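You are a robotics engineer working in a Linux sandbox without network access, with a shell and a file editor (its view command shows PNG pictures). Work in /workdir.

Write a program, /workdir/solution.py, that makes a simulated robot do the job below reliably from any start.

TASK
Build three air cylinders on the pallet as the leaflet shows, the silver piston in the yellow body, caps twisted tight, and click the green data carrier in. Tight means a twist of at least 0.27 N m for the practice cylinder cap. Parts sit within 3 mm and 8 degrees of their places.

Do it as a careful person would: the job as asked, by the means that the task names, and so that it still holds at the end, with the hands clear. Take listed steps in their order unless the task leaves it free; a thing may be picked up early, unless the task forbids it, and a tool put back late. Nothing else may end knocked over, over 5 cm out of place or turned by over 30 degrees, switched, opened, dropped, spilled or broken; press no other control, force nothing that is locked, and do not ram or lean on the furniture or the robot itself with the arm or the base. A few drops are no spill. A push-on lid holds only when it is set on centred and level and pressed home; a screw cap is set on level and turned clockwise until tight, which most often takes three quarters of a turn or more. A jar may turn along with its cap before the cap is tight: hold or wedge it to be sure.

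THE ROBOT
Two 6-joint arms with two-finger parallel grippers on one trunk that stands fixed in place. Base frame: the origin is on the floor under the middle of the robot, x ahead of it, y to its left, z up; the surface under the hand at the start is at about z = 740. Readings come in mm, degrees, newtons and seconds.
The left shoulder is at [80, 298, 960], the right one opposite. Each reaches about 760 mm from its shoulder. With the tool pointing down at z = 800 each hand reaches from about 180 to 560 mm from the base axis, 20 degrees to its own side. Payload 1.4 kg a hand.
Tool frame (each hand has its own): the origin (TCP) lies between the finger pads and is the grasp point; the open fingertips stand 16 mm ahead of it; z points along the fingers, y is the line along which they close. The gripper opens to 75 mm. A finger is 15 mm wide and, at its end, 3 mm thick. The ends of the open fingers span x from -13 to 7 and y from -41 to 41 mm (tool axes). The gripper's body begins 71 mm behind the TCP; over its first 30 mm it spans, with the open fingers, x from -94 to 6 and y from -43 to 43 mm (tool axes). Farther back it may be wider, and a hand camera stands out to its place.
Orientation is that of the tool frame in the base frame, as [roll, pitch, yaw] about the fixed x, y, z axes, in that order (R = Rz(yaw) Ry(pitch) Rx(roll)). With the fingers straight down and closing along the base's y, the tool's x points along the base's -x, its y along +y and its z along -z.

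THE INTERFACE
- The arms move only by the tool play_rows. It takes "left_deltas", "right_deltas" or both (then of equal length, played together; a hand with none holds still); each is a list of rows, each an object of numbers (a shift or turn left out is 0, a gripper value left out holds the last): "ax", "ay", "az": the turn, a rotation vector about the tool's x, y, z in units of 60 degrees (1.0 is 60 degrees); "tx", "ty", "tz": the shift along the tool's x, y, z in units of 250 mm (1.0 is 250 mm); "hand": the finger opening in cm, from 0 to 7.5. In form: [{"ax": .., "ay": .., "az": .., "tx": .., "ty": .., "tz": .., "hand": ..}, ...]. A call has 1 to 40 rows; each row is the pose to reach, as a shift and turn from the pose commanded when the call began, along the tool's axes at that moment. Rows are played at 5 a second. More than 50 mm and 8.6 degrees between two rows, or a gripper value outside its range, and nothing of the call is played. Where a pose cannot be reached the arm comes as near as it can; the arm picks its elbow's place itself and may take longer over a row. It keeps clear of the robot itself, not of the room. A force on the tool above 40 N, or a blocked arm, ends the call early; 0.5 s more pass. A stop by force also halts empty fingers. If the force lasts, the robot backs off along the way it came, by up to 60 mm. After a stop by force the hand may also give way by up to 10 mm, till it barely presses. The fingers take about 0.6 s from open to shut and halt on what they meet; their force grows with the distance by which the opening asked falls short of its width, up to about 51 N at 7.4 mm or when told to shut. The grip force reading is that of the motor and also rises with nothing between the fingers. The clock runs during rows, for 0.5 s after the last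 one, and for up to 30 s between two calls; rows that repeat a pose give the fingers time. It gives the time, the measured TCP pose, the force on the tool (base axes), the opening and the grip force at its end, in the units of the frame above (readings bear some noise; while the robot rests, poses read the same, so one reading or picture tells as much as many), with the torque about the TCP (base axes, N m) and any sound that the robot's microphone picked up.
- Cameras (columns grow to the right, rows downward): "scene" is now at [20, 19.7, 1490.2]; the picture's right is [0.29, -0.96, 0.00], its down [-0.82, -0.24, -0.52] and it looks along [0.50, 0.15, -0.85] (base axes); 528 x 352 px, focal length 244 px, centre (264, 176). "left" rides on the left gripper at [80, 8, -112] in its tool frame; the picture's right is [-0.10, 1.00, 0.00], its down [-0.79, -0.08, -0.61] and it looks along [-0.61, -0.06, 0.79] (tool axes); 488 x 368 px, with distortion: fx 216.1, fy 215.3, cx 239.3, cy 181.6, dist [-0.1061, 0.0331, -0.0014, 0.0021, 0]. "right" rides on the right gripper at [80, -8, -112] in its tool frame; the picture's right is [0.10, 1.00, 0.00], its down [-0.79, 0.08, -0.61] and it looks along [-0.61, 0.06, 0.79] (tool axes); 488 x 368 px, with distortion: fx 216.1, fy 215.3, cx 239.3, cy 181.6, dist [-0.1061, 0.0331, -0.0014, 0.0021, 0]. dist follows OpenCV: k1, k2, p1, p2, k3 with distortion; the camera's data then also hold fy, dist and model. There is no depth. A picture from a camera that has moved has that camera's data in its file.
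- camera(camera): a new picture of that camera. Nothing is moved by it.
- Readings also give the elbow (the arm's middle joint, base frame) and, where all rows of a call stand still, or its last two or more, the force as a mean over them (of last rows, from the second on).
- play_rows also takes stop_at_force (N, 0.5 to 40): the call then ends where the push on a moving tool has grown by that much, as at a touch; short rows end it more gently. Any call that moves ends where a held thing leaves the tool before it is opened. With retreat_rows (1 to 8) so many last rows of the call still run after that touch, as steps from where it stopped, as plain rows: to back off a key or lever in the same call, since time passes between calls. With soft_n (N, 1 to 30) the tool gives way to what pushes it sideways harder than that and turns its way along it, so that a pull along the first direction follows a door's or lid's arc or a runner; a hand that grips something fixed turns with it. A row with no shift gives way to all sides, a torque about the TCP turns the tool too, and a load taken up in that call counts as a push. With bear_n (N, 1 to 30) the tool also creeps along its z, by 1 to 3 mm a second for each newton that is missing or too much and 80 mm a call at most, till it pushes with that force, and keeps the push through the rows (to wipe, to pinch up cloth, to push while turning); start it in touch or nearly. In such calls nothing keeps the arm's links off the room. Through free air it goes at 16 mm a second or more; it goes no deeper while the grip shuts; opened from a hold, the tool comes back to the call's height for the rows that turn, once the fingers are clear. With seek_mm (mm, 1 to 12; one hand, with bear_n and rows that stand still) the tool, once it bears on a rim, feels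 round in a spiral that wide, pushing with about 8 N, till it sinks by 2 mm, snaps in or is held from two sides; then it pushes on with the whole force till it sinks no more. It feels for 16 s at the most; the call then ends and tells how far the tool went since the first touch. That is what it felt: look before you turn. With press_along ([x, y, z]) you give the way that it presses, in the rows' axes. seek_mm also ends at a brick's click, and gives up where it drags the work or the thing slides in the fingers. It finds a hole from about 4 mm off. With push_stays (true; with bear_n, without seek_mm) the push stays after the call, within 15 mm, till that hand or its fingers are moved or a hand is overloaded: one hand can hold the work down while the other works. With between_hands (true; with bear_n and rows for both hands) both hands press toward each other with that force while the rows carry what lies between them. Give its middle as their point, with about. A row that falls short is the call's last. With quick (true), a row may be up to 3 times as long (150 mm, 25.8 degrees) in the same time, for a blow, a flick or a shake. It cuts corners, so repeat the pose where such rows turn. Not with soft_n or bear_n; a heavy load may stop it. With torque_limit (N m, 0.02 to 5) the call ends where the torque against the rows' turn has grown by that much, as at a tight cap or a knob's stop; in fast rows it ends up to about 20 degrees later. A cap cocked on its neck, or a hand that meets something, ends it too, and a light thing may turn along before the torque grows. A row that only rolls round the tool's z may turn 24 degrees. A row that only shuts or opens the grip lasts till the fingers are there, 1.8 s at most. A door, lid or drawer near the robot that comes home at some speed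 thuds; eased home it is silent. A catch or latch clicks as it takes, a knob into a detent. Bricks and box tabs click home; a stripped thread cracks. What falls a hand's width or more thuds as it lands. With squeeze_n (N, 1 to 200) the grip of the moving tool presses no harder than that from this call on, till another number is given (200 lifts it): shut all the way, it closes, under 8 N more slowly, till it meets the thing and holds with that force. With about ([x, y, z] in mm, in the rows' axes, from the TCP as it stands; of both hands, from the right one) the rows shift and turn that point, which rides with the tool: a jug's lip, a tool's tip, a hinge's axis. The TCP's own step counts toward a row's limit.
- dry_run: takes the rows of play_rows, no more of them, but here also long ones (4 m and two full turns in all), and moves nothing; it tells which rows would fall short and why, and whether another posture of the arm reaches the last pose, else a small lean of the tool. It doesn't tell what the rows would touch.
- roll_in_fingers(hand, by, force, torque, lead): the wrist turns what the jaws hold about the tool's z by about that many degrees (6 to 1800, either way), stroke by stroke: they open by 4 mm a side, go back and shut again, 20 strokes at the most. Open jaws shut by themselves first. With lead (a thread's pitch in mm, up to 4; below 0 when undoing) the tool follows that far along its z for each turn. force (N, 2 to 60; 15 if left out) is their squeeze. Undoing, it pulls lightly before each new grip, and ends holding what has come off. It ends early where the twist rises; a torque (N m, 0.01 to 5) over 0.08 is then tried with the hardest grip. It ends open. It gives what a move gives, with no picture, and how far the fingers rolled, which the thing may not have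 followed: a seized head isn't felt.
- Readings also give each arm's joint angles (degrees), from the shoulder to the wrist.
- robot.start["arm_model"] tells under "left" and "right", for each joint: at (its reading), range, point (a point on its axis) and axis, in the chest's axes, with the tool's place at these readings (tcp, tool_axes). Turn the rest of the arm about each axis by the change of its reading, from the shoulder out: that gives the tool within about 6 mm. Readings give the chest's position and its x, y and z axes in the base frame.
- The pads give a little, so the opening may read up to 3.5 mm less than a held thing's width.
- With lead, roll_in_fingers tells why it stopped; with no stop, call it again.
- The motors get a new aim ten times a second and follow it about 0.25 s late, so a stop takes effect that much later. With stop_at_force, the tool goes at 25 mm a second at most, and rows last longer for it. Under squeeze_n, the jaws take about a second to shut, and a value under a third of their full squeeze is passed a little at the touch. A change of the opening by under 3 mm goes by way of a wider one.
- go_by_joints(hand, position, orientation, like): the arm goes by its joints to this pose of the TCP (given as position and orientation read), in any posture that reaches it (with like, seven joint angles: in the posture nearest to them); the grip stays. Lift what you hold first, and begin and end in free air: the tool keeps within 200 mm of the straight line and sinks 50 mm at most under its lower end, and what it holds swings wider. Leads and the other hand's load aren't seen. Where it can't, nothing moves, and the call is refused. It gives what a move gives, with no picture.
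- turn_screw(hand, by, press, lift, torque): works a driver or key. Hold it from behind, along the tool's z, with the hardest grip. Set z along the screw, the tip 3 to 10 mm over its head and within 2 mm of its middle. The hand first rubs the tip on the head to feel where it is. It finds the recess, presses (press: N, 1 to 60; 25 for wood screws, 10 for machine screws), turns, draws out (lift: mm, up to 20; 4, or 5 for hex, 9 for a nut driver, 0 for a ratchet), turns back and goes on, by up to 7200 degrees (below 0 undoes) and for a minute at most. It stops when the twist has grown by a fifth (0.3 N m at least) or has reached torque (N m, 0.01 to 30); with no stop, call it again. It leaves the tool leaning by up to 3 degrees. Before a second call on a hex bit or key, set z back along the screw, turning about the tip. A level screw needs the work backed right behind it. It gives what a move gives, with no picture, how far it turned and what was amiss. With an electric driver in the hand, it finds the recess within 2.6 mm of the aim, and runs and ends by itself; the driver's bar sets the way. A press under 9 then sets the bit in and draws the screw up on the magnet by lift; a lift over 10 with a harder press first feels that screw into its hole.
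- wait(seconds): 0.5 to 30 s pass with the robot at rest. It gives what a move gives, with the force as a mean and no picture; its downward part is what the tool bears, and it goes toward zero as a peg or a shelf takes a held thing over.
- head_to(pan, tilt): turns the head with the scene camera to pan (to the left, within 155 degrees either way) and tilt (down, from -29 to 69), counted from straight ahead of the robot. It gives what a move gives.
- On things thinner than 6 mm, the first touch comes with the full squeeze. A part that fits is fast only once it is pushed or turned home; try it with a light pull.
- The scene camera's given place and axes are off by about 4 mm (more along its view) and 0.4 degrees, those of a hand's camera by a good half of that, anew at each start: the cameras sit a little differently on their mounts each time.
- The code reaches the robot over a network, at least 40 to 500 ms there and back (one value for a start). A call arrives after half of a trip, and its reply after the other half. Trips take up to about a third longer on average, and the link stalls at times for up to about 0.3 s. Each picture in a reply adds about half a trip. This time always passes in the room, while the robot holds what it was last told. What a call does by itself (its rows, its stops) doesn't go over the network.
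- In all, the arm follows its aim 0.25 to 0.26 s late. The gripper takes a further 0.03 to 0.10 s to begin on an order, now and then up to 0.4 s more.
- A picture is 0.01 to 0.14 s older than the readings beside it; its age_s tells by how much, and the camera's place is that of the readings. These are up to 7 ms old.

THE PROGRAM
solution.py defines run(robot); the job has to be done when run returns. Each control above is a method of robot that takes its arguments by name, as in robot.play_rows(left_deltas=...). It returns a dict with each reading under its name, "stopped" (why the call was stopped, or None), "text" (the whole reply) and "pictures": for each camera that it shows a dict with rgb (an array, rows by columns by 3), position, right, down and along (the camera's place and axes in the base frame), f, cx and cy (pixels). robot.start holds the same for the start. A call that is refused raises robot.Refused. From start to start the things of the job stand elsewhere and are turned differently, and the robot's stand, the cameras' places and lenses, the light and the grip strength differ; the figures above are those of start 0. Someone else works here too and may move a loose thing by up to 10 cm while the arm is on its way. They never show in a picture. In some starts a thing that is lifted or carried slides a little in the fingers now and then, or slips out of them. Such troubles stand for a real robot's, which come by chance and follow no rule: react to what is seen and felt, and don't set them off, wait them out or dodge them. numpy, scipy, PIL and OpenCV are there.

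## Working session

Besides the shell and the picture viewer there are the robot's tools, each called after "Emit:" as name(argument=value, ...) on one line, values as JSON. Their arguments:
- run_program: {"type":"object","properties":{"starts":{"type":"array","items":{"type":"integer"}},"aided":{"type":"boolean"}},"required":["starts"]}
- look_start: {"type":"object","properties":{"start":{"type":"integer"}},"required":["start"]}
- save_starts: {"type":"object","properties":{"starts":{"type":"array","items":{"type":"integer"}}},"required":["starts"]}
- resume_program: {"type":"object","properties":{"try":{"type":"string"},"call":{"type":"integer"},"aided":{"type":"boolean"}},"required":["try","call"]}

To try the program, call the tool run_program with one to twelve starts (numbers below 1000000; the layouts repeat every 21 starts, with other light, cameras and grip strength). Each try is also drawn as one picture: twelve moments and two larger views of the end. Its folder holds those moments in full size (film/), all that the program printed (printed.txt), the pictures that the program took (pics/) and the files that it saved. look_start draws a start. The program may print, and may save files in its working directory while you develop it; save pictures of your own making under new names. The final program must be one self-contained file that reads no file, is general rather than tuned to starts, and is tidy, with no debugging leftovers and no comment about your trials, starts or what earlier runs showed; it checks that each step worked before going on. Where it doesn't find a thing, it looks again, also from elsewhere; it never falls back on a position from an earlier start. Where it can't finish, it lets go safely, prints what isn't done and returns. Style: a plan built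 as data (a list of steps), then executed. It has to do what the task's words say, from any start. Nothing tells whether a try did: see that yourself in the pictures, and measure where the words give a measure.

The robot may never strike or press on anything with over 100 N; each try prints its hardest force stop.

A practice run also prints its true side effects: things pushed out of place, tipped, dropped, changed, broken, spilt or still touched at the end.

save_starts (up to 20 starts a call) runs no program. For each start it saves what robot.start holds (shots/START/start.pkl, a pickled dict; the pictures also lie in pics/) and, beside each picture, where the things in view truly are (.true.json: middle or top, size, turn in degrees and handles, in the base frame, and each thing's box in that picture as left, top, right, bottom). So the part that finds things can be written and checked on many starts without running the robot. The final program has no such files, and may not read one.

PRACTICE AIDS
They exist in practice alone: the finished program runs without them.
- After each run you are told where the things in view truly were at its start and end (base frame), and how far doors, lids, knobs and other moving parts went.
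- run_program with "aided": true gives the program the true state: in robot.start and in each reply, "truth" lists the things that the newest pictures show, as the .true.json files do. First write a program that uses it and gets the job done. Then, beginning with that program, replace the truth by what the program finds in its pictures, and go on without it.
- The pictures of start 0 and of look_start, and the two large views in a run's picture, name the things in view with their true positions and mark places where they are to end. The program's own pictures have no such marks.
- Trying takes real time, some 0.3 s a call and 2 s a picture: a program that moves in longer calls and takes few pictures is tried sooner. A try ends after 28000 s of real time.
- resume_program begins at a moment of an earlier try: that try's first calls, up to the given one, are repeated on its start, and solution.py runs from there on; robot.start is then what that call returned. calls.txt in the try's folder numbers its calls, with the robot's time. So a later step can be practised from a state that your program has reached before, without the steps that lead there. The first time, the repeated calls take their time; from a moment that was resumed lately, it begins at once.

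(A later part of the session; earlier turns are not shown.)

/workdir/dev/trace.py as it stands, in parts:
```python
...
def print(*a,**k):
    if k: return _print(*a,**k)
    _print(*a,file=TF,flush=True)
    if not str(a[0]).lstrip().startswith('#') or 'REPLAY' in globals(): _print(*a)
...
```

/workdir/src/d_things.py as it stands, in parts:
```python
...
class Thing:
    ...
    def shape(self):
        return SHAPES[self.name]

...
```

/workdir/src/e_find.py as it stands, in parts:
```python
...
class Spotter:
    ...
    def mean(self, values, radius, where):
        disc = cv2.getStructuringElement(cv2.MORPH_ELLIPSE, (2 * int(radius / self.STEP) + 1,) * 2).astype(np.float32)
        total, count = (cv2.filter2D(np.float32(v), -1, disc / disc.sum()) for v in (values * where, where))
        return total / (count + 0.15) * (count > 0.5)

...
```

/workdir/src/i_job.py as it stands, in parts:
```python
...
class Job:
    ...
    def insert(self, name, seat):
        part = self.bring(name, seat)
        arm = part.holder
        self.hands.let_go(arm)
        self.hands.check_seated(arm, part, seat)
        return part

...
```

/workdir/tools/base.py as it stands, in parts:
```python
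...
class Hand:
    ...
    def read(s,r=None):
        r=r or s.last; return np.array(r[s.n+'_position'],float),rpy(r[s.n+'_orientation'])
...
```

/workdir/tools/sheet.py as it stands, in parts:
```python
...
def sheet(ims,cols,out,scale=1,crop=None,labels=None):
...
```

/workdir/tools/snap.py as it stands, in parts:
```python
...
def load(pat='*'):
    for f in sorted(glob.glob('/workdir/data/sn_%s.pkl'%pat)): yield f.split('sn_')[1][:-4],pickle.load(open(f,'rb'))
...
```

Emit:
run_program(starts=[111,112,113,114,115,116,117,118,119,120,121,122])

```text
start 111: the program ran to its end; ended at 1759 s after 1357 calls; force stops 0; side effects: none; picture: runs/037_start111/film.png
truly, at the start (base frame, mm): practice pallet middle [532.0, 77.0, 754.0], turned 4.0 degrees; red practice cylinder body middle [509.0, 191.0, 755.0], turned 12.0 degrees; black practice piston middle [442.0, -163.0, 754.0], turned 178.0 degrees; practice spring middle [430.0, -99.0, 750.0], turned 91.0 degrees; yellow practice cylinder body middle [616.0, 495.0, 755.0], turned 13.0 degrees; practice spring middle [443.0, -250.0, 750.0], turned 69.0 degrees; white practice cylinder body middle [417.0, 254.0, 755.0], turned -3.0 degrees; black practice piston middle [418.0, -123.0, 754.0], turned -20.0 degrees; practice cylinder cap middle [602.0, 411.0, 768.0], turned -90.0 degrees; practice cylinder cap middle [602.0, 335.0, 768.0], turned -90.0 degrees; practice cylinder cap middle [602.0, 259.0, 768.0], turned -90.0 degrees; data carrier middle [674.0, -214.0, 750.0], turned 75.0 degrees; cylinder shell board middle [560.0, 335.0, 753.0], turned -90.0 degrees
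truly, at the end (base frame, mm): practice pallet middle [532.0, 77.0, 754.0], turned 4.0 degrees; red practice cylinder body middle [458.0, 85.0, 777.0], turned 29.0 degrees; black practice piston middle [458.0, 86.0, 779.0], turned -179.0 degrees; practice spring middle [458.0, 88.0, 781.0], turned 28.0 degrees; yellow practice cylinder body middle [531.0, 90.0, 777.0], turned -31.0 degrees; silver practice piston middle [531.0, 91.0, 779.0], turned -37.0 degrees; white practice cylinder body middle [605.0, 96.0, 777.0], turned -15.0 degrees; black practice piston middle [605.0, 97.0, 779.0], turned -15.0 degrees; practice cylinder cap middle [458.0, 85.0, 791.0], turned 125.0 degrees; practice cylinder cap middle [605.0, 96.0, 791.0], turned 155.0 degrees; practice cylinder cap middle [531.0, 90.0, 791.0], turned 163.0 degrees; data carrier middle [535.0, 39.0, 772.0], turned 112.0 degrees; cylinder shell board middle [560.0, 335.0, 753.0], turned -90.0 degrees
drop_in spring white - the seat is out of this hand's reach

start 112: the program ran to its end; ended at 1739 s after 1223 calls; force stops 0; side effects: none; picture: runs/037_start112/film.png
truly, at the start (base frame, mm): practice pallet middle [370.0, 96.0, 754.0], turned 177.0 degrees; red practice cylinder body middle [366.0, 298.0, 755.0], turned 46.0 degrees; black practice piston middle [616.0, 50.0, 754.0], turned -87.0 degrees; practice spring middle [378.0, -106.0, 750.0], turned 88.0 degrees; yellow practice cylinder body middle [648.0, 431.0, 755.0], turned -134.0 degrees; silver practice piston middle [515.0, 69.0, 754.0], turned 172.0 degrees; practice spring middle [613.0, 198.0, 750.0], turned -172.0 degrees; white practice cylinder body middle [595.0, 528.0, 755.0], turned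 -100.0 degrees; black practice piston middle [401.0, -148.0, 754.0], turned -48.0 degrees; practice spring middle [419.0, -41.0, 750.0], turned 151.0 degrees; practice cylinder cap middle [554.0, 452.0, 768.0], turned -91.0 degrees; practice cylinder cap middle [553.0, 376.0, 768.0], turned -91.0 degrees; practice cylinder cap middle [551.0, 300.0, 768.0], turned -91.0 degrees; data carrier middle [563.0, 130.0, 750.0], turned -112.0 degrees; cylinder shell board middle [511.0, 377.0, 753.0], turned -91.0 degrees
truly, at the end (base frame, mm): practice pallet middle [370.0, 96.0, 754.0], turned 177.0 degrees; red practice cylinder body middle [442.0, 78.0, 777.0], turned 17.0 degrees; yellow practice cylinder body middle [369.0, 82.0, 777.0], turned 179.0 degrees; white practice cylinder body middle [295.0, 86.0, 777.0], turned 147.0 degrees; practice cylinder cap middle [442.0, 78.0, 791.0], turned 117.0 degrees; practice cylinder cap middle [369.0, 82.0, 791.0], turned 134.0 degrees; practice cylinder cap middle [295.0, 86.0, 791.0], turned 132.0 degrees; data carrier middle [372.0, 133.0, 772.0], turned -167.0 degrees; cylinder shell board middle [511.0, 377.0, 753.0], turned -91.0 degrees
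drop_in spring white - the spring does not go into the white body

start 113: the program ran to its end; ended at 1705 s after 1139 calls; force stops 0; side effects: none; picture: runs/037_start113/film.png
truly, at the start (base frame, mm): practice pallet middle [470.0, 75.0, 754.0], turned 176.0 degrees; red practice cylinder body middle [649.0, 341.0, 755.0], turned -34.0 degrees; black practice piston middle [444.0, -297.0, 754.0], turned 18.0 degrees; practice spring middle [617.0, 19.0, 750.0], turned -72.0 degrees; yellow practice cylinder body middle [370.0, 302.0, 755.0], turned -178.0 degrees; silver practice piston middle [360.0, -66.0, 754.0], turned 44.0 degrees; practice spring middle [512.0, -348.0, 750.0], turned -100.0 degrees; white practice cylinder body middle [371.0, 228.0, 755.0], turned -37.0 degrees; black practice piston middle [401.0, -108.0, 754.0], turned -22.0 degrees; practice cylinder cap middle [584.0, 387.0, 768.0], turned -97.0 degrees; practice cylinder cap middle [575.0, 312.0, 768.0], turned -97.0 degrees; practice cylinder cap middle [566.0, 236.0, 768.0], turned -97.0 degrees; data carrier middle [461.0, -360.0, 750.0], turned -104.0 degrees; piston and spring board middle [533.0, -191.0, 747.0], turned -94.0 degrees; cylinder shell board middle [533.0, 317.0, 753.0], turned -97.0 degrees
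truly, at the end (base frame, mm): practice pallet middle [470.0, 75.0, 754.0], turned 176.0 degrees; red practice cylinder body middle [542.0, 57.0, 777.0], turned -66.0 degrees; yellow practice cylinder body middle [468.0, 61.0, 777.0], turned 148.0 degrees; silver practice piston middle [468.0, 62.0, 779.0], turned 43.0 degrees; white practice cylinder body middle [394.0, 66.0, 777.0], turned -61.0 degrees; black practice piston middle [394.0, 66.0, 779.0], turned -3.0 degrees; practice cylinder cap middle [542.0, 57.0, 791.0], turned 138.0 degrees; practice cylinder cap middle [468.0, 61.0, 791.0], turned 127.0 degrees; practice cylinder cap middle [394.0, 66.0, 791.0], turned 146.0 degrees; data carrier middle [472.0, 113.0, 772.0], turned -92.0 degrees; cylinder shell board middle [533.0, 317.0, 753.0], turned -97.0 degrees

start 114: the program ran to its end; ended at 1503 s after 1182 calls; force stops 0; side effects: none; picture: runs/037_start114/film.png
truly, at the start (base frame, mm): practice pallet middle [419.0, 70.0, 754.0], turned 2.0 degrees; red practice cylinder body middle [650.0, 338.0, 755.0], turned 4.0 degrees; black practice piston middle [413.0, -269.0, 754.0], turned 46.0 degrees; practice spring middle [378.0, -34.0, 750.0], turned -33.0 degrees; yellow practice cylinder body middle [379.0, 232.0, 755.0], turned -159.0 degrees; silver practice piston middle [632.0, -158.0, 754.0], turned -6.0 degrees; practice spring middle [612.0, -195.0, 750.0], turned 4.0 degrees; white practice cylinder body middle [597.0, 163.0, 755.0], turned 91.0 degrees; black practice piston middle [612.0, -57.0, 754.0], turned -90.0 degrees; practice cylinder cap middle [560.0, 410.0, 768.0], turned -89.0 degrees; practice cylinder cap middle [561.0, 334.0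, 768.0], turned -89.0 degrees; practice cylinder cap middle [562.0, 258.0, 768.0], turned -89.0 degrees; data carrier middle [391.0, -74.0, 750.0], turned 168.0 degrees; piston and spring board middle [510.0, -155.0, 747.0], turned -90.0 degrees; cylinder shell board middle [519.0, 333.0, 753.0], turned -89.0 degrees
truly, at the end (base frame, mm): practice pallet middle [419.0, 70.0, 754.0], turned 2.0 degrees; red practice cylinder body middle [343.0, 82.0, 777.0], turned -39.0 degrees; black practice piston middle [344.0, 82.0, 779.0], turned 87.0 degrees; practice spring middle [344.0, 84.0, 781.0], turned -17.0 degrees; yellow practice cylinder body middle [417.0, 84.0, 777.0], turned -178.0 degrees; silver practice piston middle [418.0, 85.0, 779.0], turned 108.0 degrees; practice spring middle [417.0, 85.0, 781.0], turned 91.0 degrees; white practice cylinder body middle [491.0, 87.0, 777.0], turned 81.0 degrees; black practice piston middle [491.0, 88.0, 779.0], turned -10.0 degrees; practice cylinder cap middle [491.0, 87.0, 791.0], turned 141.0 degrees; practice cylinder cap middle [343.0, 82.0, 791.0], turned 127.0 degrees; practice cylinder cap middle [417.0, 84.0, 791.0], turned 153.0 degrees; data carrier middle [420.0, 32.0, 772.0], turned 149.0 degrees; cylinder shell board middle [519.0, 333.0, 753.0], turned -89.0 degrees

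start 115: the program ran to its end; ended at 1411 s after 1171 calls; force stops 0; side effects: none; picture: runs/037_start115/film.png
truly, at the start (base frame, mm): practice pallet middle [490.0, 137.0, 754.0], turned -96.0 degrees; red practice cylinder body middle [370.0, 250.0, 755.0], turned 58.0 degrees; black practice piston middle [449.0, -258.0, 754.0], turned 142.0 degrees; practice spring middle [372.0, -189.0, 750.0], turned 148.0 degrees; yellow practice cylinder body middle [411.0, 545.0, 755.0], turned -164.0 degrees; silver practice piston middle [404.0, -95.0, 754.0], turned -96.0 degrees; practice spring middle [530.0, -228.0, 750.0], turned -121.0 degrees; white practice cylinder body middle [404.0, 376.0, 755.0], turned 132.0 degrees; black practice piston middle [609.0, -192.0, 754.0], turned 5.0 degrees; practice spring middle [363.0, -52.0, 750.0], turned -7.0 degrees; practice cylinder cap middle [558.0, 495.0, 768.0], turned -90.0 degrees; practice cylinder cap middle [558.0, 419.0, 768.0], turned -90.0 degrees; practice cylinder cap middle [558.0, 343.0, 768.0], turned -90.0 degrees; data carrier middle [615.0, 110.0, 750.0], turned 122.0 degrees; piston and spring board middle [510.0, -105.0, 747.0], turned -90.0 degrees; cylinder shell board middle [516.0, 419.0, 753.0], turned -90.0 degrees
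truly, at the end (base frame, mm): practice pallet middle [490.0, 137.0, 754.0], turned -96.0 degrees; red practice cylinder body middle [511.0, 208.0, 777.0], turned 55.0 degrees; yellow practice cylinder body middle [503.0, 135.0, 777.0], turned 163.0 degrees; white practice cylinder body middle [496.0, 62.0, 777.0], turned 113.0 degrees; practice cylinder cap middle [496.0, 62.0, 791.0], turned 137.0 degrees; practice cylinder cap middle [503.0, 135.0, 791.0], turned 145.0 degrees; practice cylinder cap middle [511.0, 208.0, 791.0], turned 163.0 degrees; data carrier middle [452.0, 141.0, 772.0], turned 120.0 degrees; cylinder shell board middle [516.0, 419.0, 753.0], turned -90.0 degrees

start 116: the program ran to its end; ended at 1517 s after 1229 calls; force stops 0; side effects: none; picture: runs/037_start116/film.png
truly, at the start (base frame, mm): practice pallet middle [490.0, 185.0, 754.0], turned -90.0 degrees; red practice cylinder body middle [384.0, 449.0, 755.0], turned 10.0 degrees; black practice piston middle [647.0, -86.0, 754.0], turned -40.0 degrees; yellow practice cylinder body middle [390.0, 523.0, 755.0], turned -22.0 degrees; silver practice piston middle [517.0, -195.0, 754.0], turned -27.0 degrees; practice spring middle [426.0, -190.0, 750.0], turned 129.0 degrees; white practice cylinder body middle [376.0, 208.0, 755.0], turned 142.0 degrees; black practice piston middle [372.0, 79.0, 754.0], turned -142.0 degrees; practice spring middle [420.0, -11.0, 750.0], turned -11.0 degrees; practice cylinder cap middle [552.0, 511.0, 768.0], turned -90.0 degrees; practice cylinder cap middle [552.0, 435.0, 768.0], turned -90.0 degrees; practice cylinder cap middle [552.0, 359.0, 768.0], turned -90.0 degrees; data carrier middle [599.0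, 195.0, 750.0], turned -130.0 degrees; cylinder shell board middle [510.0, 435.0, 753.0], turned -90.0 degrees; piston and spring board middle [510.0, -55.0, 747.0], turned -90.0 degrees; air cylinder leaflet middle [763.0, 238.0, 873.0], turned -83.0 degrees
truly, at the end (base frame, mm): practice pallet middle [490.0, 185.0, 754.0], turned -90.0 degrees; red practice cylinder body middle [504.0, 259.0, 777.0], turned -20.0 degrees; yellow practice cylinder body middle [503.0, 185.0, 777.0], turned -72.0 degrees; white practice cylinder body middle [503.0, 111.0, 777.0], turned 135.0 degrees; black practice piston middle [503.0, 260.0, 779.0], turned -116.0 degrees; practice cylinder cap middle [503.0, 111.0, 791.0], turned 133.0 degrees; practice cylinder cap middle [503.0, 185.0, 791.0], turned 155.0 degrees; practice cylinder cap middle [504.0, 259.0, 791.0], turned 154.0 degrees; data carrier middle [452.0, 185.0, 772.0], turned -137.0 degrees; cylinder shell board middle [510.0, 435.0, 753.0], turned -90.0 degrees

start 117: the program ran to its end; ended at 1649 s after 1262 calls; force stops 0; side effects: none; picture: runs/037_start117/film.png
truly, at the start (base frame, mm): practice pallet middle [558.0, 141.0, 754.0], turned -91.0 degrees; red practice cylinder body middle [428.0, 356.0, 755.0], turned -131.0 degrees; black practice piston middle [421.0, -69.0, 754.0], turned -168.0 degrees; practice spring middle [649.0, 45.0, 750.0], turned 123.0 degrees; yellow practice cylinder body middle [412.0, 222.0, 755.0], turned -169.0 degrees; silver practice piston middle [442.0, -181.0, 754.0], turned 15.0 degrees; practice spring middle [424.0, -122.0, 750.0], turned -166.0 degrees; white practice cylinder body middle [579.0, 540.0, 755.0],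 turned -7.0 degrees; black practice piston middle [517.0, -223.0, 754.0], turned 145.0 degrees; practice spring middle [432.0, 119.0, 750.0], turned 159.0 degrees; practice cylinder cap middle [585.0, 456.0, 768.0], turned -91.0 degrees; practice cylinder cap middle [584.0, 380.0, 768.0], turned -91.0 degrees; practice cylinder cap middle [583.0, 304.0, 768.0], turned -91.0 degrees; data carrier middle [650.0, -141.0, 750.0], turned 34.0 degrees; cylinder shell board middle [542.0, 381.0, 753.0], turned -91.0 degrees
truly, at the end (base frame, mm): practice pallet middle [558.0, 141.0, 754.0], turned -91.0 degrees; red practice cylinder body middle [572.0, 214.0, 777.0], turned -150.0 degrees; yellow practice cylinder body middle [572.0, 140.0, 777.0], turned -156.0 degrees; white practice cylinder body middle [570.0, 67.0, 777.0], turned -40.0 degrees; black practice piston middle [572.0, 215.0, 779.0], turned 147.0 degrees; practice cylinder cap middle [570.0, 67.0, 791.0], turned 123.0 degrees; practice cylinder cap middle [572.0, 214.0, 791.0], turned 160.0 degrees; practice cylinder cap middle [572.0, 140.0, 791.0], turned 161.0 degrees; data carrier middle [520.0, 141.0, 772.0], turned 89.0 degrees; cylinder shell board middle [542.0, 381.0, 753.0], turned -91.0 degrees

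start 118: the program ran to its end; ended at 1693 s after 1147 calls; force stops 0; side effects: none; picture: runs/037_start118/film.png
truly, at the start (base frame, mm): practice pallet middle [500.0, 175.0, 754.0], turned -91.0 degrees; red practice cylinder body middle [369.0, 228.0, 755.0], turned -23.0 degrees; black practice piston middle [467.0, -210.0, 754.0], turned -47.0 degrees; practice spring middle [424.0, -177.0, 750.0], turned 178.0 degrees; yellow practice cylinder body middle [489.0, 611.0, 755.0], turned -70.0 degrees; silver practice piston middle [383.0, 41.0, 754.0], turned 137.0 degrees; practice spring middle [596.0, 180.0, 750.0], turned 46.0 degrees; white practice cylinder body middle [391.0, 420.0, 755.0], turned 134.0 degrees; black practice piston middle [383.0, 127.0, 754.0], turned 54.0 degrees; practice spring middle [383.0, -158.0, 750.0], turned 115.0 degrees; practice cylinder cap middle [578.0, 530.0, 768.0], turned -89.0 degrees; practice cylinder cap middle [579.0, 454.0, 768.0], turned -89.0 degrees; practice cylinder cap middle [580.0, 378.0, 768.0], turned -89.0 degrees; data carrier middle [613.0, 97.0, 750.0], turned 146.0 degrees; piston and spring board middle [537.0, -66.0, 747.0], turned -92.0 degrees; cylinder shell board middle [537.0, 453.0, 753.0], turned -89.0 degrees
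truly, at the end (base frame, mm): practice pallet middle [500.0, 175.0, 754.0], turned -91.0 degrees; red practice cylinder body middle [514.0, 249.0, 777.0], turned -17.0 degrees; yellow practice cylinder body middle [513.0, 175.0, 777.0], turned -114.0 degrees; white practice cylinder body middle [513.0, 101.0, 777.0], turned 104.0 degrees; practice cylinder cap middle [513.0, 101.0, 791.0], turned 155.0 degrees; practice cylinder cap middle [513.0, 175.0, 791.0], turned 134.0 degrees; practice cylinder cap middle [514.0, 249.0, 791.0], turned 164.0 degrees; data carrier middle [462.0, 176.0, 772.0], turned 150.0 degrees; cylinder shell board middle [537.0, 453.0, 753.0], turned -89.0 degrees
set_body red - the red body rests on the rim

start 119: the program ran to its end; ended at 1319 s after 1057 calls; force stops 0; side effects: none; picture: runs/037_start119/film.png
truly, at the start (base frame, mm): practice pallet middle [429.0, 49.0, 754.0], turned -2.0 degrees; red practice cylinder body middle [626.0, 495.0, 755.0], turned 67.0 degrees; black practice piston middle [447.0, 176.0, 754.0], turned -80.0 degrees; yellow practice cylinder body middle [559.0, 181.0, 755.0], turned -44.0 degrees; silver practice piston middle [388.0, -272.0, 754.0], turned 167.0 degrees; practice spring middle [458.0, -312.0, 750.0], turned 126.0 degrees; white practice cylinder body middle [380.0, 324.0, 755.0], turned -44.0 degrees; black practice piston middle [408.0, -184.0, 754.0], turned 140.0 degrees; practice spring middle [399.0, -79.0, 750.0], turned -49.0 degrees; practice cylinder cap middle [584.0, 431.0, 768.0], turned -95.0 degrees; practice cylinder cap middle [578.0, 356.0, 768.0], turned -95.0 degrees; practice cylinder cap middle [571.0, 280.0, 768.0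], turned -95.0 degrees; data carrier middle [573.0, 50.0, 750.0], turned 73.0 degrees; piston and spring board middle [533.0, -163.0, 747.0], turned -96.0 degrees; cylinder shell board middle [536.0, 359.0, 753.0], turned -95.0 degrees
truly, at the end (base frame, mm): practice pallet middle [429.0, 49.0, 754.0], turned -2.0 degrees; red practice cylinder body middle [355.0, 65.0, 777.0], turned -24.0 degrees; black practice piston middle [355.0, 66.0, 779.0], turned -107.0 degrees; yellow practice cylinder body middle [429.0, 62.0, 777.0], turned -65.0 degrees; silver practice piston middle [430.0, 63.0, 779.0], turned -136.0 degrees; practice spring middle [356.0, 67.0, 781.0], turned 178.0 degrees; white practice cylinder body middle [503.0, 60.0, 777.0], turned -78.0 degrees; black practice piston middle [503.0, 61.0, 779.0], turned 161.0 degrees; practice spring middle [502.0, 63.0, 781.0], turned -57.0 degrees; practice cylinder cap middle [355.0, 65.0, 791.0], turned 119.0 degrees; practice cylinder cap middle [503.0, 60.0, 791.0], turned 141.0 degrees; practice cylinder cap middle [429.0, 62.0, 791.0], turned 128.0 degrees; data carrier middle [428.0, 11.0, 772.0], turned 16.0 degrees; cylinder shell board middle [536.0, 359.0, 753.0], turned -95.0 degrees

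start 120: the program ran to its end; ended at 1746 s after 1225 calls; force stops 0; side effects: none; picture: runs/037_start120/film.png
truly, at the start (base frame, mm): practice pallet middle [552.0, 77.0, 754.0], turned 92.0 degrees; red practice cylinder body middle [534.0, 484.0, 755.0], turned -176.0 degrees; black practice piston middle [383.0, -279.0, 754.0], turned 126.0 degrees; practice spring middle [384.0, -167.0, 750.0], turned -91.0 degrees; yellow practice cylinder body middle [375.0, 213.0, 755.0], turned -24.0 degrees; silver practice piston middle [396.0, -35.0, 754.0], turned -11.0 degrees; practice spring middle [443.0, 124.0, 750.0], turned -107.0 degrees; white practice cylinder body middle [656.0, 353.0, 755.0], turned -133.0 degrees; black practice piston middle [604.0, -79.0, 754.0], turned 134.0 degrees; practice spring middle [407.0, -93.0, 750.0], turned 107.0 degrees; practice cylinder cap middle [566.0, 406.0, 768.0], turned -89.0 degrees; practice cylinder cap middle [567.0, 330.0, 768.0], turned -89.0 degrees; practice cylinder cap middle [569.0, 254.0, 768.0], turned -89.0 degrees; data carrier middle [443.0, 39.0, 750.0], turned -81.0 degrees; piston and spring board middle [510.0, -155.0, 747.0], turned -90.0 degrees; cylinder shell board middle [525.0, 330.0, 753.0], turned -89.0 degrees
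truly, at the end (base frame, mm): practice pallet middle [552.0, 77.0, 754.0], turned 92.0 degrees; red practice cylinder body middle [540.0, 3.0, 777.0], turned 107.0 degrees; black practice piston middle [535.0, 151.0, 779.0], turned -175.0 degrees; yellow practice cylinder body middle [537.0, 77.0, 777.0], turned -48.0 degrees; silver practice piston middle [537.0, 77.0, 779.0], turned -14.0 degrees; white practice cylinder body middle [535.0, 150.0, 777.0], turned -163.0 degrees; black practice piston middle [540.0, 3.0, 779.0], turned 176.0 degrees; practice cylinder cap middle [540.0, 3.0, 791.0], turned 122.0 degrees; practice cylinder cap middle [537.0, 77.0, 791.0], turned 138.0 degrees; practice cylinder cap middle [535.0, 150.0, 791.0], turned 140.0 degrees; data carrier middle [590.0, 78.0, 772.0], turned -55.0 degrees; cylinder shell board middle [525.0, 330.0, 753.0], turned -89.0 degrees

start 121: the program ran to its end; ended at 1447 s after 1082 calls; force stops 0; side effects: none; picture: runs/037_start121/film.png
truly, at the start (base frame, mm): practice pallet middle [437.0, 35.0, 754.0], turned 5.0 degrees; red practice cylinder body middle [445.0, 484.0, 755.0], turned 110.0 degrees; black practice piston middle [621.0, -168.0, 754.0], turned -173.0 degrees; practice spring middle [589.0, -17.0, 750.0], turned 121.0 degrees; yellow practice cylinder body middle [640.0, 371.0, 755.0], turned 117.0 degrees; silver practice piston middle [439.0, -301.0, 754.0], turned -125.0 degrees; practice spring middle [389.0, -81.0, 750.0], turned 133.0 degrees; white practice cylinder body middle [379.0, 211.0, 755.0], turned -15.0 degrees; black practice piston middle [495.0, 158.0, 754.0], turned 57.0 degrees; practice cylinder cap middle [552.0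, 411.0, 768.0], turned -90.0 degrees; practice cylinder cap middle [552.0, 335.0, 768.0], turned -90.0 degrees; practice cylinder cap middle [552.0, 259.0, 768.0], turned -90.0 degrees; data carrier middle [571.0, 144.0, 750.0], turned -125.0 degrees; cylinder shell board middle [510.0, 335.0, 753.0], turned -90.0 degrees; piston and spring board middle [510.0, -155.0, 747.0], turned -90.0 degrees
truly, at the end (base frame, mm): practice pallet middle [437.0, 35.0, 754.0], turned 5.0 degrees; red practice cylinder body middle [361.0, 43.0, 777.0], turned 15.0 degrees; black practice piston middle [509.0, 55.0, 779.0], turned -98.0 degrees; practice spring middle [435.0, 50.0, 781.0], turned 141.0 degrees; yellow practice cylinder body middle [435.0, 49.0, 777.0], turned 73.0 degrees; silver practice piston middle [435.0, 50.0, 779.0], turned -88.0 degrees; practice spring middle [362.0, 45.0, 781.0], turned 149.0 degrees; white practice cylinder body middle [509.0, 55.0, 777.0], turned -27.0 degrees; black practice piston middle [362.0, 43.0, 779.0], turned 40.0 degrees; practice cylinder cap middle [361.0, 43.0, 791.0], turned 127.0 degrees; practice cylinder cap middle [435.0, 49.0, 791.0], turned 141.0 degrees; practice cylinder cap middle [509.0, 55.0, 791.0], turned 142.0 degrees; data carrier middle [440.0, -3.0, 772.0], turned -176.0 degrees; cylinder shell board middle [510.0, 335.0, 753.0], turned -90.0 degrees

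start 122: the program ran to its end; ended at 1560 s after 1177 calls; force stops 0; side effects: none; picture: runs/037_start122/film.png
truly, at the start (base frame, mm): practice pallet middle [498.0, 79.0, 754.0], turned -88.0 degrees; red practice cylinder body middle [446.0, 508.0, 755.0], turned -170.0 degrees; black practice piston middle [448.0, -327.0, 754.0], turned 22.0 degrees; practice spring middle [630.0, -158.0, 750.0], turned 57.0 degrees; yellow practice cylinder body middle [620.0, 356.0, 755.0], turned 23.0 degrees; practice spring middle [363.0, -62.0, 750.0], turned -123.0 degrees; white practice cylinder body middle [636.0, 461.0, 755.0], turned -112.0 degrees; black practice piston middle [373.0, 230.0, 754.0], turned -140.0 degrees; practice spring middle [398.0, -110.0, 750.0], turned -153.0 degrees; practice cylinder cap middle [552.0, 411.0, 768.0], turned -90.0 degrees; practice cylinder cap middle [552.0, 335.0, 768.0], turned -90.0 degrees; practice cylinder cap middle [552.0, 259.0, 768.0], turned -90.0 degrees; data carrier middle [417.0, -171.0, 750.0], turned -179.0 degrees; piston and spring board middle [510.0, -155.0, 747.0], turned -90.0 degrees; cylinder shell board middle [510.0, 335.0, 753.0], turned -90.0 degrees
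truly, at the end (base frame, mm): practice pallet middle [498.0, 79.0, 754.0], turned -88.0 degrees; red practice cylinder body middle [509.0, 153.0, 777.0], turned 141.0 degrees; yellow practice cylinder body middle [511.0, 79.0, 777.0], turned -24.0 degrees; silver practice piston middle [512.0, 80.0, 779.0], turned -169.0 degrees; white practice cylinder body middle [514.0, 5.0, 777.0], turned -164.0 degrees; black practice piston middle [514.0, 6.0, 779.0], turned -169.0 degrees; practice cylinder cap middle [511.0, 79.0, 791.0], turned 141.0 degrees; practice cylinder cap middle [509.0, 153.0, 791.0], turned 158.0 degrees; practice cylinder cap middle [514.0, 5.0, 791.0], turned 100.0 degrees; data carrier middle [460.0, 77.0, 772.0], turned -171.0 degrees; cylinder shell board middle [510.0, 335.0, 753.0], turned -90.0 degrees
```

```bash
cd /workdir && ls runs/037_start122 runs/037_start122/film && ls runs/037_start122/pics | wc -l && ls runs/037_start122/pics | sed -n 1,8p && sed -n '1,6p;900,915p' runs/037_start122/calls.txt | cut -c1-260; cat runs/037_start122/printed.txt; cmp solution.py final_037.py
```

```text
runs/037_start122:
calls.txt
film
film.png
pics
printed.txt
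solution.py

runs/037_start122/film:
00_0s.png
01_48s.png
02_97s.png
03_161s.png
04_251s.png
05_391s.png
06_536s.png
07_701s.png
08_867s.png
09_1069s.png
10_1316s.png
11_1560s.png
440
000_left.json
000_left.png
000_right.json
000_right.png
000_scene.json
000_scene.png
007_scene.json
007_scene.png
1 2.2 s play_rows
2 3.0 s go_by_joints
3 6.3 s play_rows
4 7.2 s go_by_joints
5 8.3 s head_to
6 8.5 s camera
900 1190.0 s play_rows
901 1191.2 s play_rows
902 1193.5 s play_rows
903 1194.6 s wait
904 1194.8 s camera
905 1196.3 s play_rows
906 1198.2 s play_rows
907 1199.3 s wait
908 1199.5 s camera
909 1201.0 s play_rows
910 1203.6 s play_rows
911 1204.5 s go_by_joints
912 1205.6 s play_rows
913 1206.7 s wait
914 1206.9 s camera
915 1213.4 s play_rows
```

```bash
cd /workdir && export OPENBLAS_NUM_THREADS=1 && cat runs/037_start122/pics/007_scene.json | head -c 300; ls runs/037_start122/pics | sed -n 9,12p; cat > tmp/w1.py <<'E'
"""crops of each bore from a try's own pictures: after the springs, before the first cap"""
import sys,glob,json,os,pickle,numpy as np,cv2
sys.path.insert(0,'tools'); from sheet import sheet
PAL={6:(532,77,4),7:(370,96,177),8:(470,75,176),9:(419,70,2),10:(490,137,-96),11:(490,185,-90),12:(558,141,-91),13:(500,175,-91),14:(429,49,-2),15:(552,77,92),16:(437,35,5),17:(498,79,-88),
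     18:(483,138,-91),19:(506,125,-10),20:(462,137,90),0:(490,135,-90),1:(471,92,-179),2:(446,-11,-178),3:(493,73,-90),4:(491,125,-86),5:(503,45,-89)}
ims=[];lab=[]
for s in map(int,sys.argv[2:]):
    d='runs/%s_start%d'%(sys.argv[1],s); x,y,a=PAL[s%21]; a=np.radians(a); R=np.array([[np.cos(a),-np.sin(a)],[np.sin(a),np.cos(a)]])
    B=[np.r_[np.array([x,y])+R@[u,14],790] for u in (-74,0,74)]; last={}
    for f in sorted(glob.glob(d+'/pics/*.png'),key=lambda f:int(os.path.basename(f).split('_')[0])):
        if 'scene' in f or '000_' in f[-14:] and int(os.path.basename(f).split('_')[0])==0: continue
        j=json.load(open(f[:-3]+'json')); im=cv2.imread(f)[...,::-1].astype(float)
        c=im[165:200,215:270]; blue=((c[...,2]>1.6*c[...,0])&(c[...,2]>60)).mean()
        P=np.array(j['position']); A=np.array([j['right'],j['down'],j['along']])
        if blue>.45 and len(last)==3 and int(os.path.basename(f).split('_')[0])>450: break
        for k,b in enumerate(B):
            v=A@(b-P); px=np.array([239,182])+216*v[:2]/v[2]
            if 0<v[2]<215 and abs(px[0]-243)<36 and 90<px[1]<200: last[k]=f,px
    for k in range(3):
        f,px=last[k]; im=cv2.imread(f)[...,::-1]; u,v=np.int32(px)
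        ims.append(cv2.resize(np.ascontiguousarray(im[v-45:v+45,u-45:u+45][::-1,::-1]),(210,210),interpolation=cv2.INTER_CUBIC)); lab.append('%d %s'%(s,os.path.basename(f)[:-4]))
sheet(ims,6,'tmp/w1.png',labels=lab)
E
python tmp/w1.py 037 $(seq 111 122)
```

```text
{"position": [20.5, 9.4, 1488.5], "right": [0.1399, -0.9902, 0.0], "down": [-0.858, -0.1212, -0.4991], "along": [0.4942, 0.0698, -0.8666], "f": 215.4, "cx": 264.0, "cy": 176.0, "age_s": 0.044}013_left.json
013_left.png
019_left.json
019_left.png
```

View /workdir/tmp/w1.png

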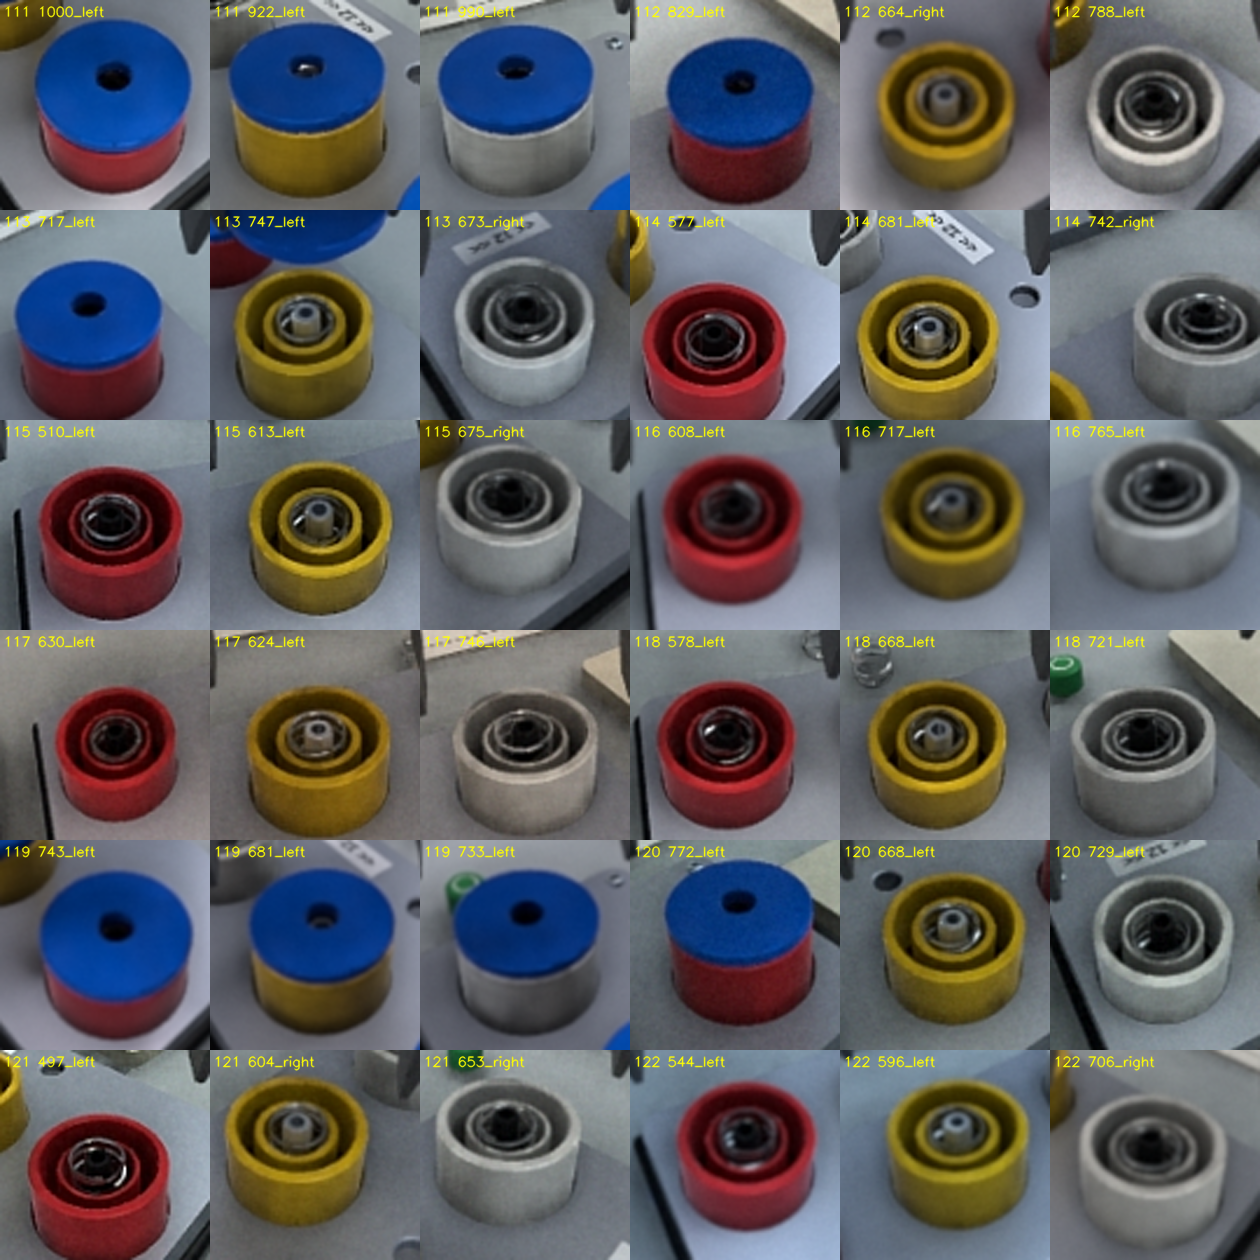

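```bash
cd /workdir && export OPENBLAS_NUM_THREADS=1 && python - <<'E'
s=open('tmp/w1.py').read()
s=s.replace("and 90<px[1]<200: last[k]=f,px","""and 90<px[1]<200:
                c=im[int(px[1])-22:int(px[1])+22,int(px[0])-22:int(px[0])+22]
                if ((c[...,2]>1.6*c[...,0])&(c[...,2]>60)).mean()>.3: capped.add(k)
                if k not in capped: last[k]=f,px""").replace("last={}","last={}; capped=set()")
open('tmp/w1.py','w').write(s)
E
python tmp/w1.py 037 111 119 112 113 120 && python - <<'E'
import sys,glob,cv2; sys.path.insert(0,'tools'); from sheet import sheet
ims=[cv2.imread(glob.glob('runs/037_start%d/film/11_*'%s)[0])[...,::-1] for s in range(111,123)]
print(ims[0].shape); h,w=ims[0].shape[:2]
sheet([i[int(.08*h):int(.72*h),int(.15*w):int(.88*w)] for i in ims],3,'tmp/w2.png',scale=440/(.73*w),labels=list(range(111,123)))
E
```

```text
(400, 640, 3)
```

View /workdir/tmp/w1.png

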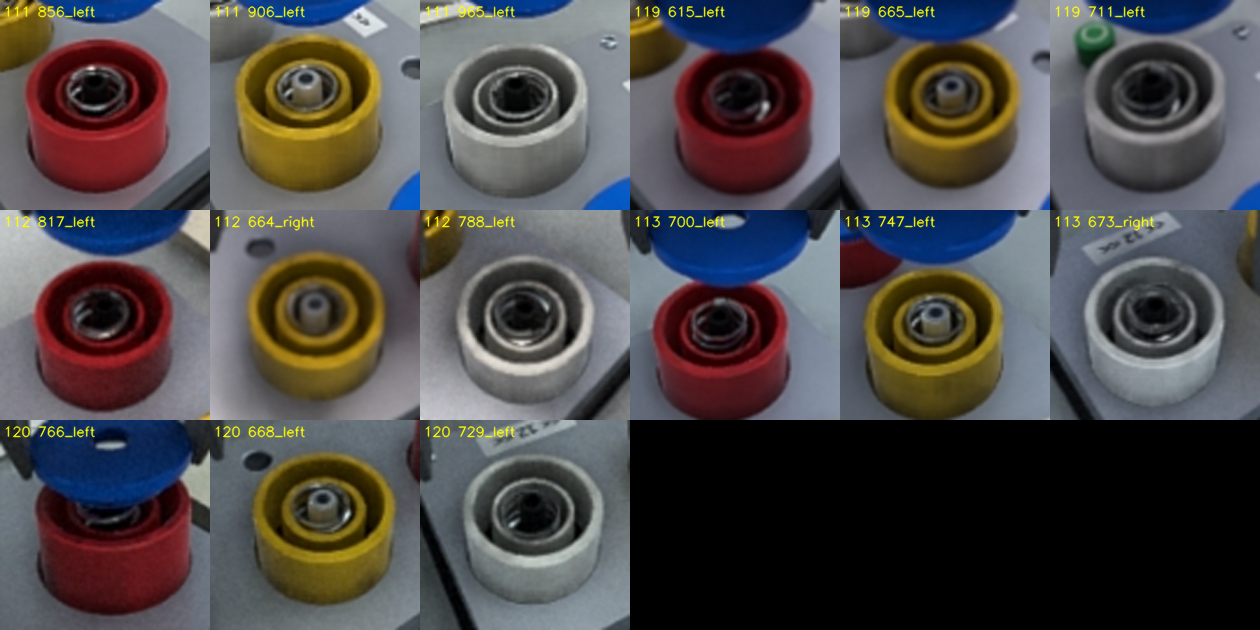

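View /workdir/tmp/w2.png

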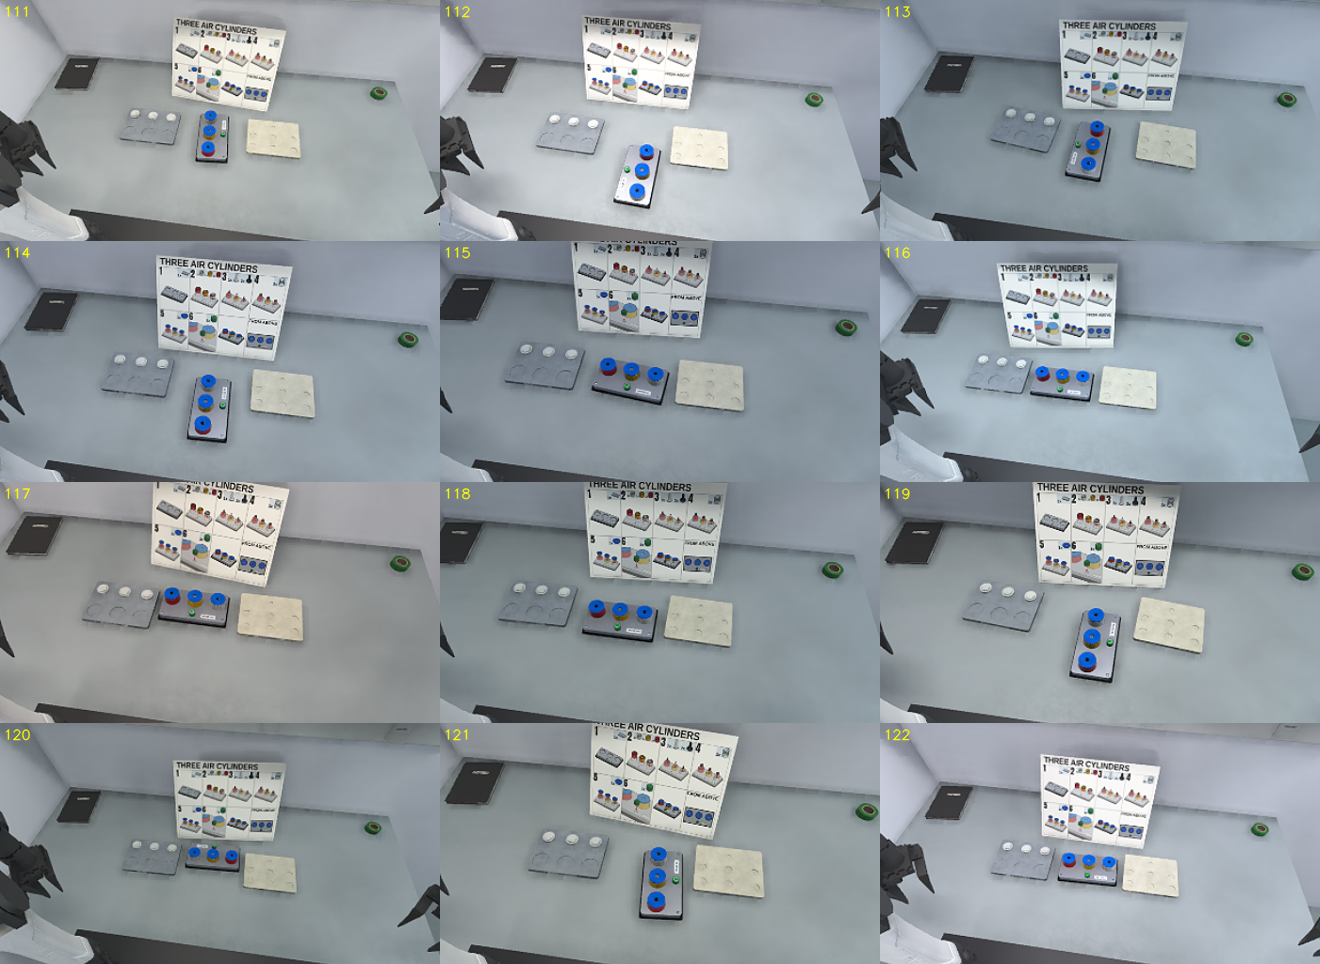

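```bash
cd /workdir && ls *.png *.md *.txt data 2>/dev/null | head -30; ls tmp/*leaf* 2>/dev/null; for d in $(ls -d runs/0[01]* | head -40); do echo "$d: $(grep -ciE 'bear_n|roll_in' $d/solution.py 2>/dev/null) $(wc -l < $d/printed.txt)"; done | tr '\n' ';'; grep -lE "roll_in_fingers|torque_limit" dev/*.py
```

```text
data:
crops.pkl
nud_85.pkl
nud_89.pkl
nud_91.pkl
nud_92.pkl
rows_032_start7[4-9].pkl
rows_033.pkl
rows_034_start8.pkl
rows_034_start9.pkl
sn_032_start69.pkl
sn_032_start70.pkl
sn_032_start72.pkl
sn_032_start73.pkl
sn_032_start74.pkl
sn_032_start75.pkl
sn_032_start76.pkl
sn_032_start77.pkl
sn_032_start78.pkl
sn_032_start79.pkl
sn_033_start80.pkl
sn_033_start81.pkl
sn_033_start82.pkl
sn_033_start83.pkl
sn_034_start84.pkl
sn_034_start85.pkl
sn_034_start86.pkl
sn_034_start87.pkl
sn_034_start88.pkl
sn_034_start89.pkl
runs/003_start3:  ;runs/004_start3: 0 50;runs/005_start17: 0 1;runs/005_start3: 0 1;runs/005_start9: 0 1;runs/006_start13: 0 1;runs/006_start15: 0 1;runs/006_start2: 0 1;runs/006_start4: 0 1;runs/006_start6: 0 1;runs/006_start7: 0 1;runs/007_start3: 0 68;runs/008_start3: 0 23;runs/009_start3: 0 68;runs/010_start0: 0 89;runs/011_start0: 0 48;runs/012_start0: 0 92;runs/013_start3: 0 27;runs/014_start0: 0 17;runs/015_start0: 0 26;runs/016_start0: 0 40;runs/017_start0: 0 64;runs/018_start0: 0 56;runs/019_start3: 1 30;dev/e15.pybash: runs/003_start3/printed.txt: No such file or directory
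```

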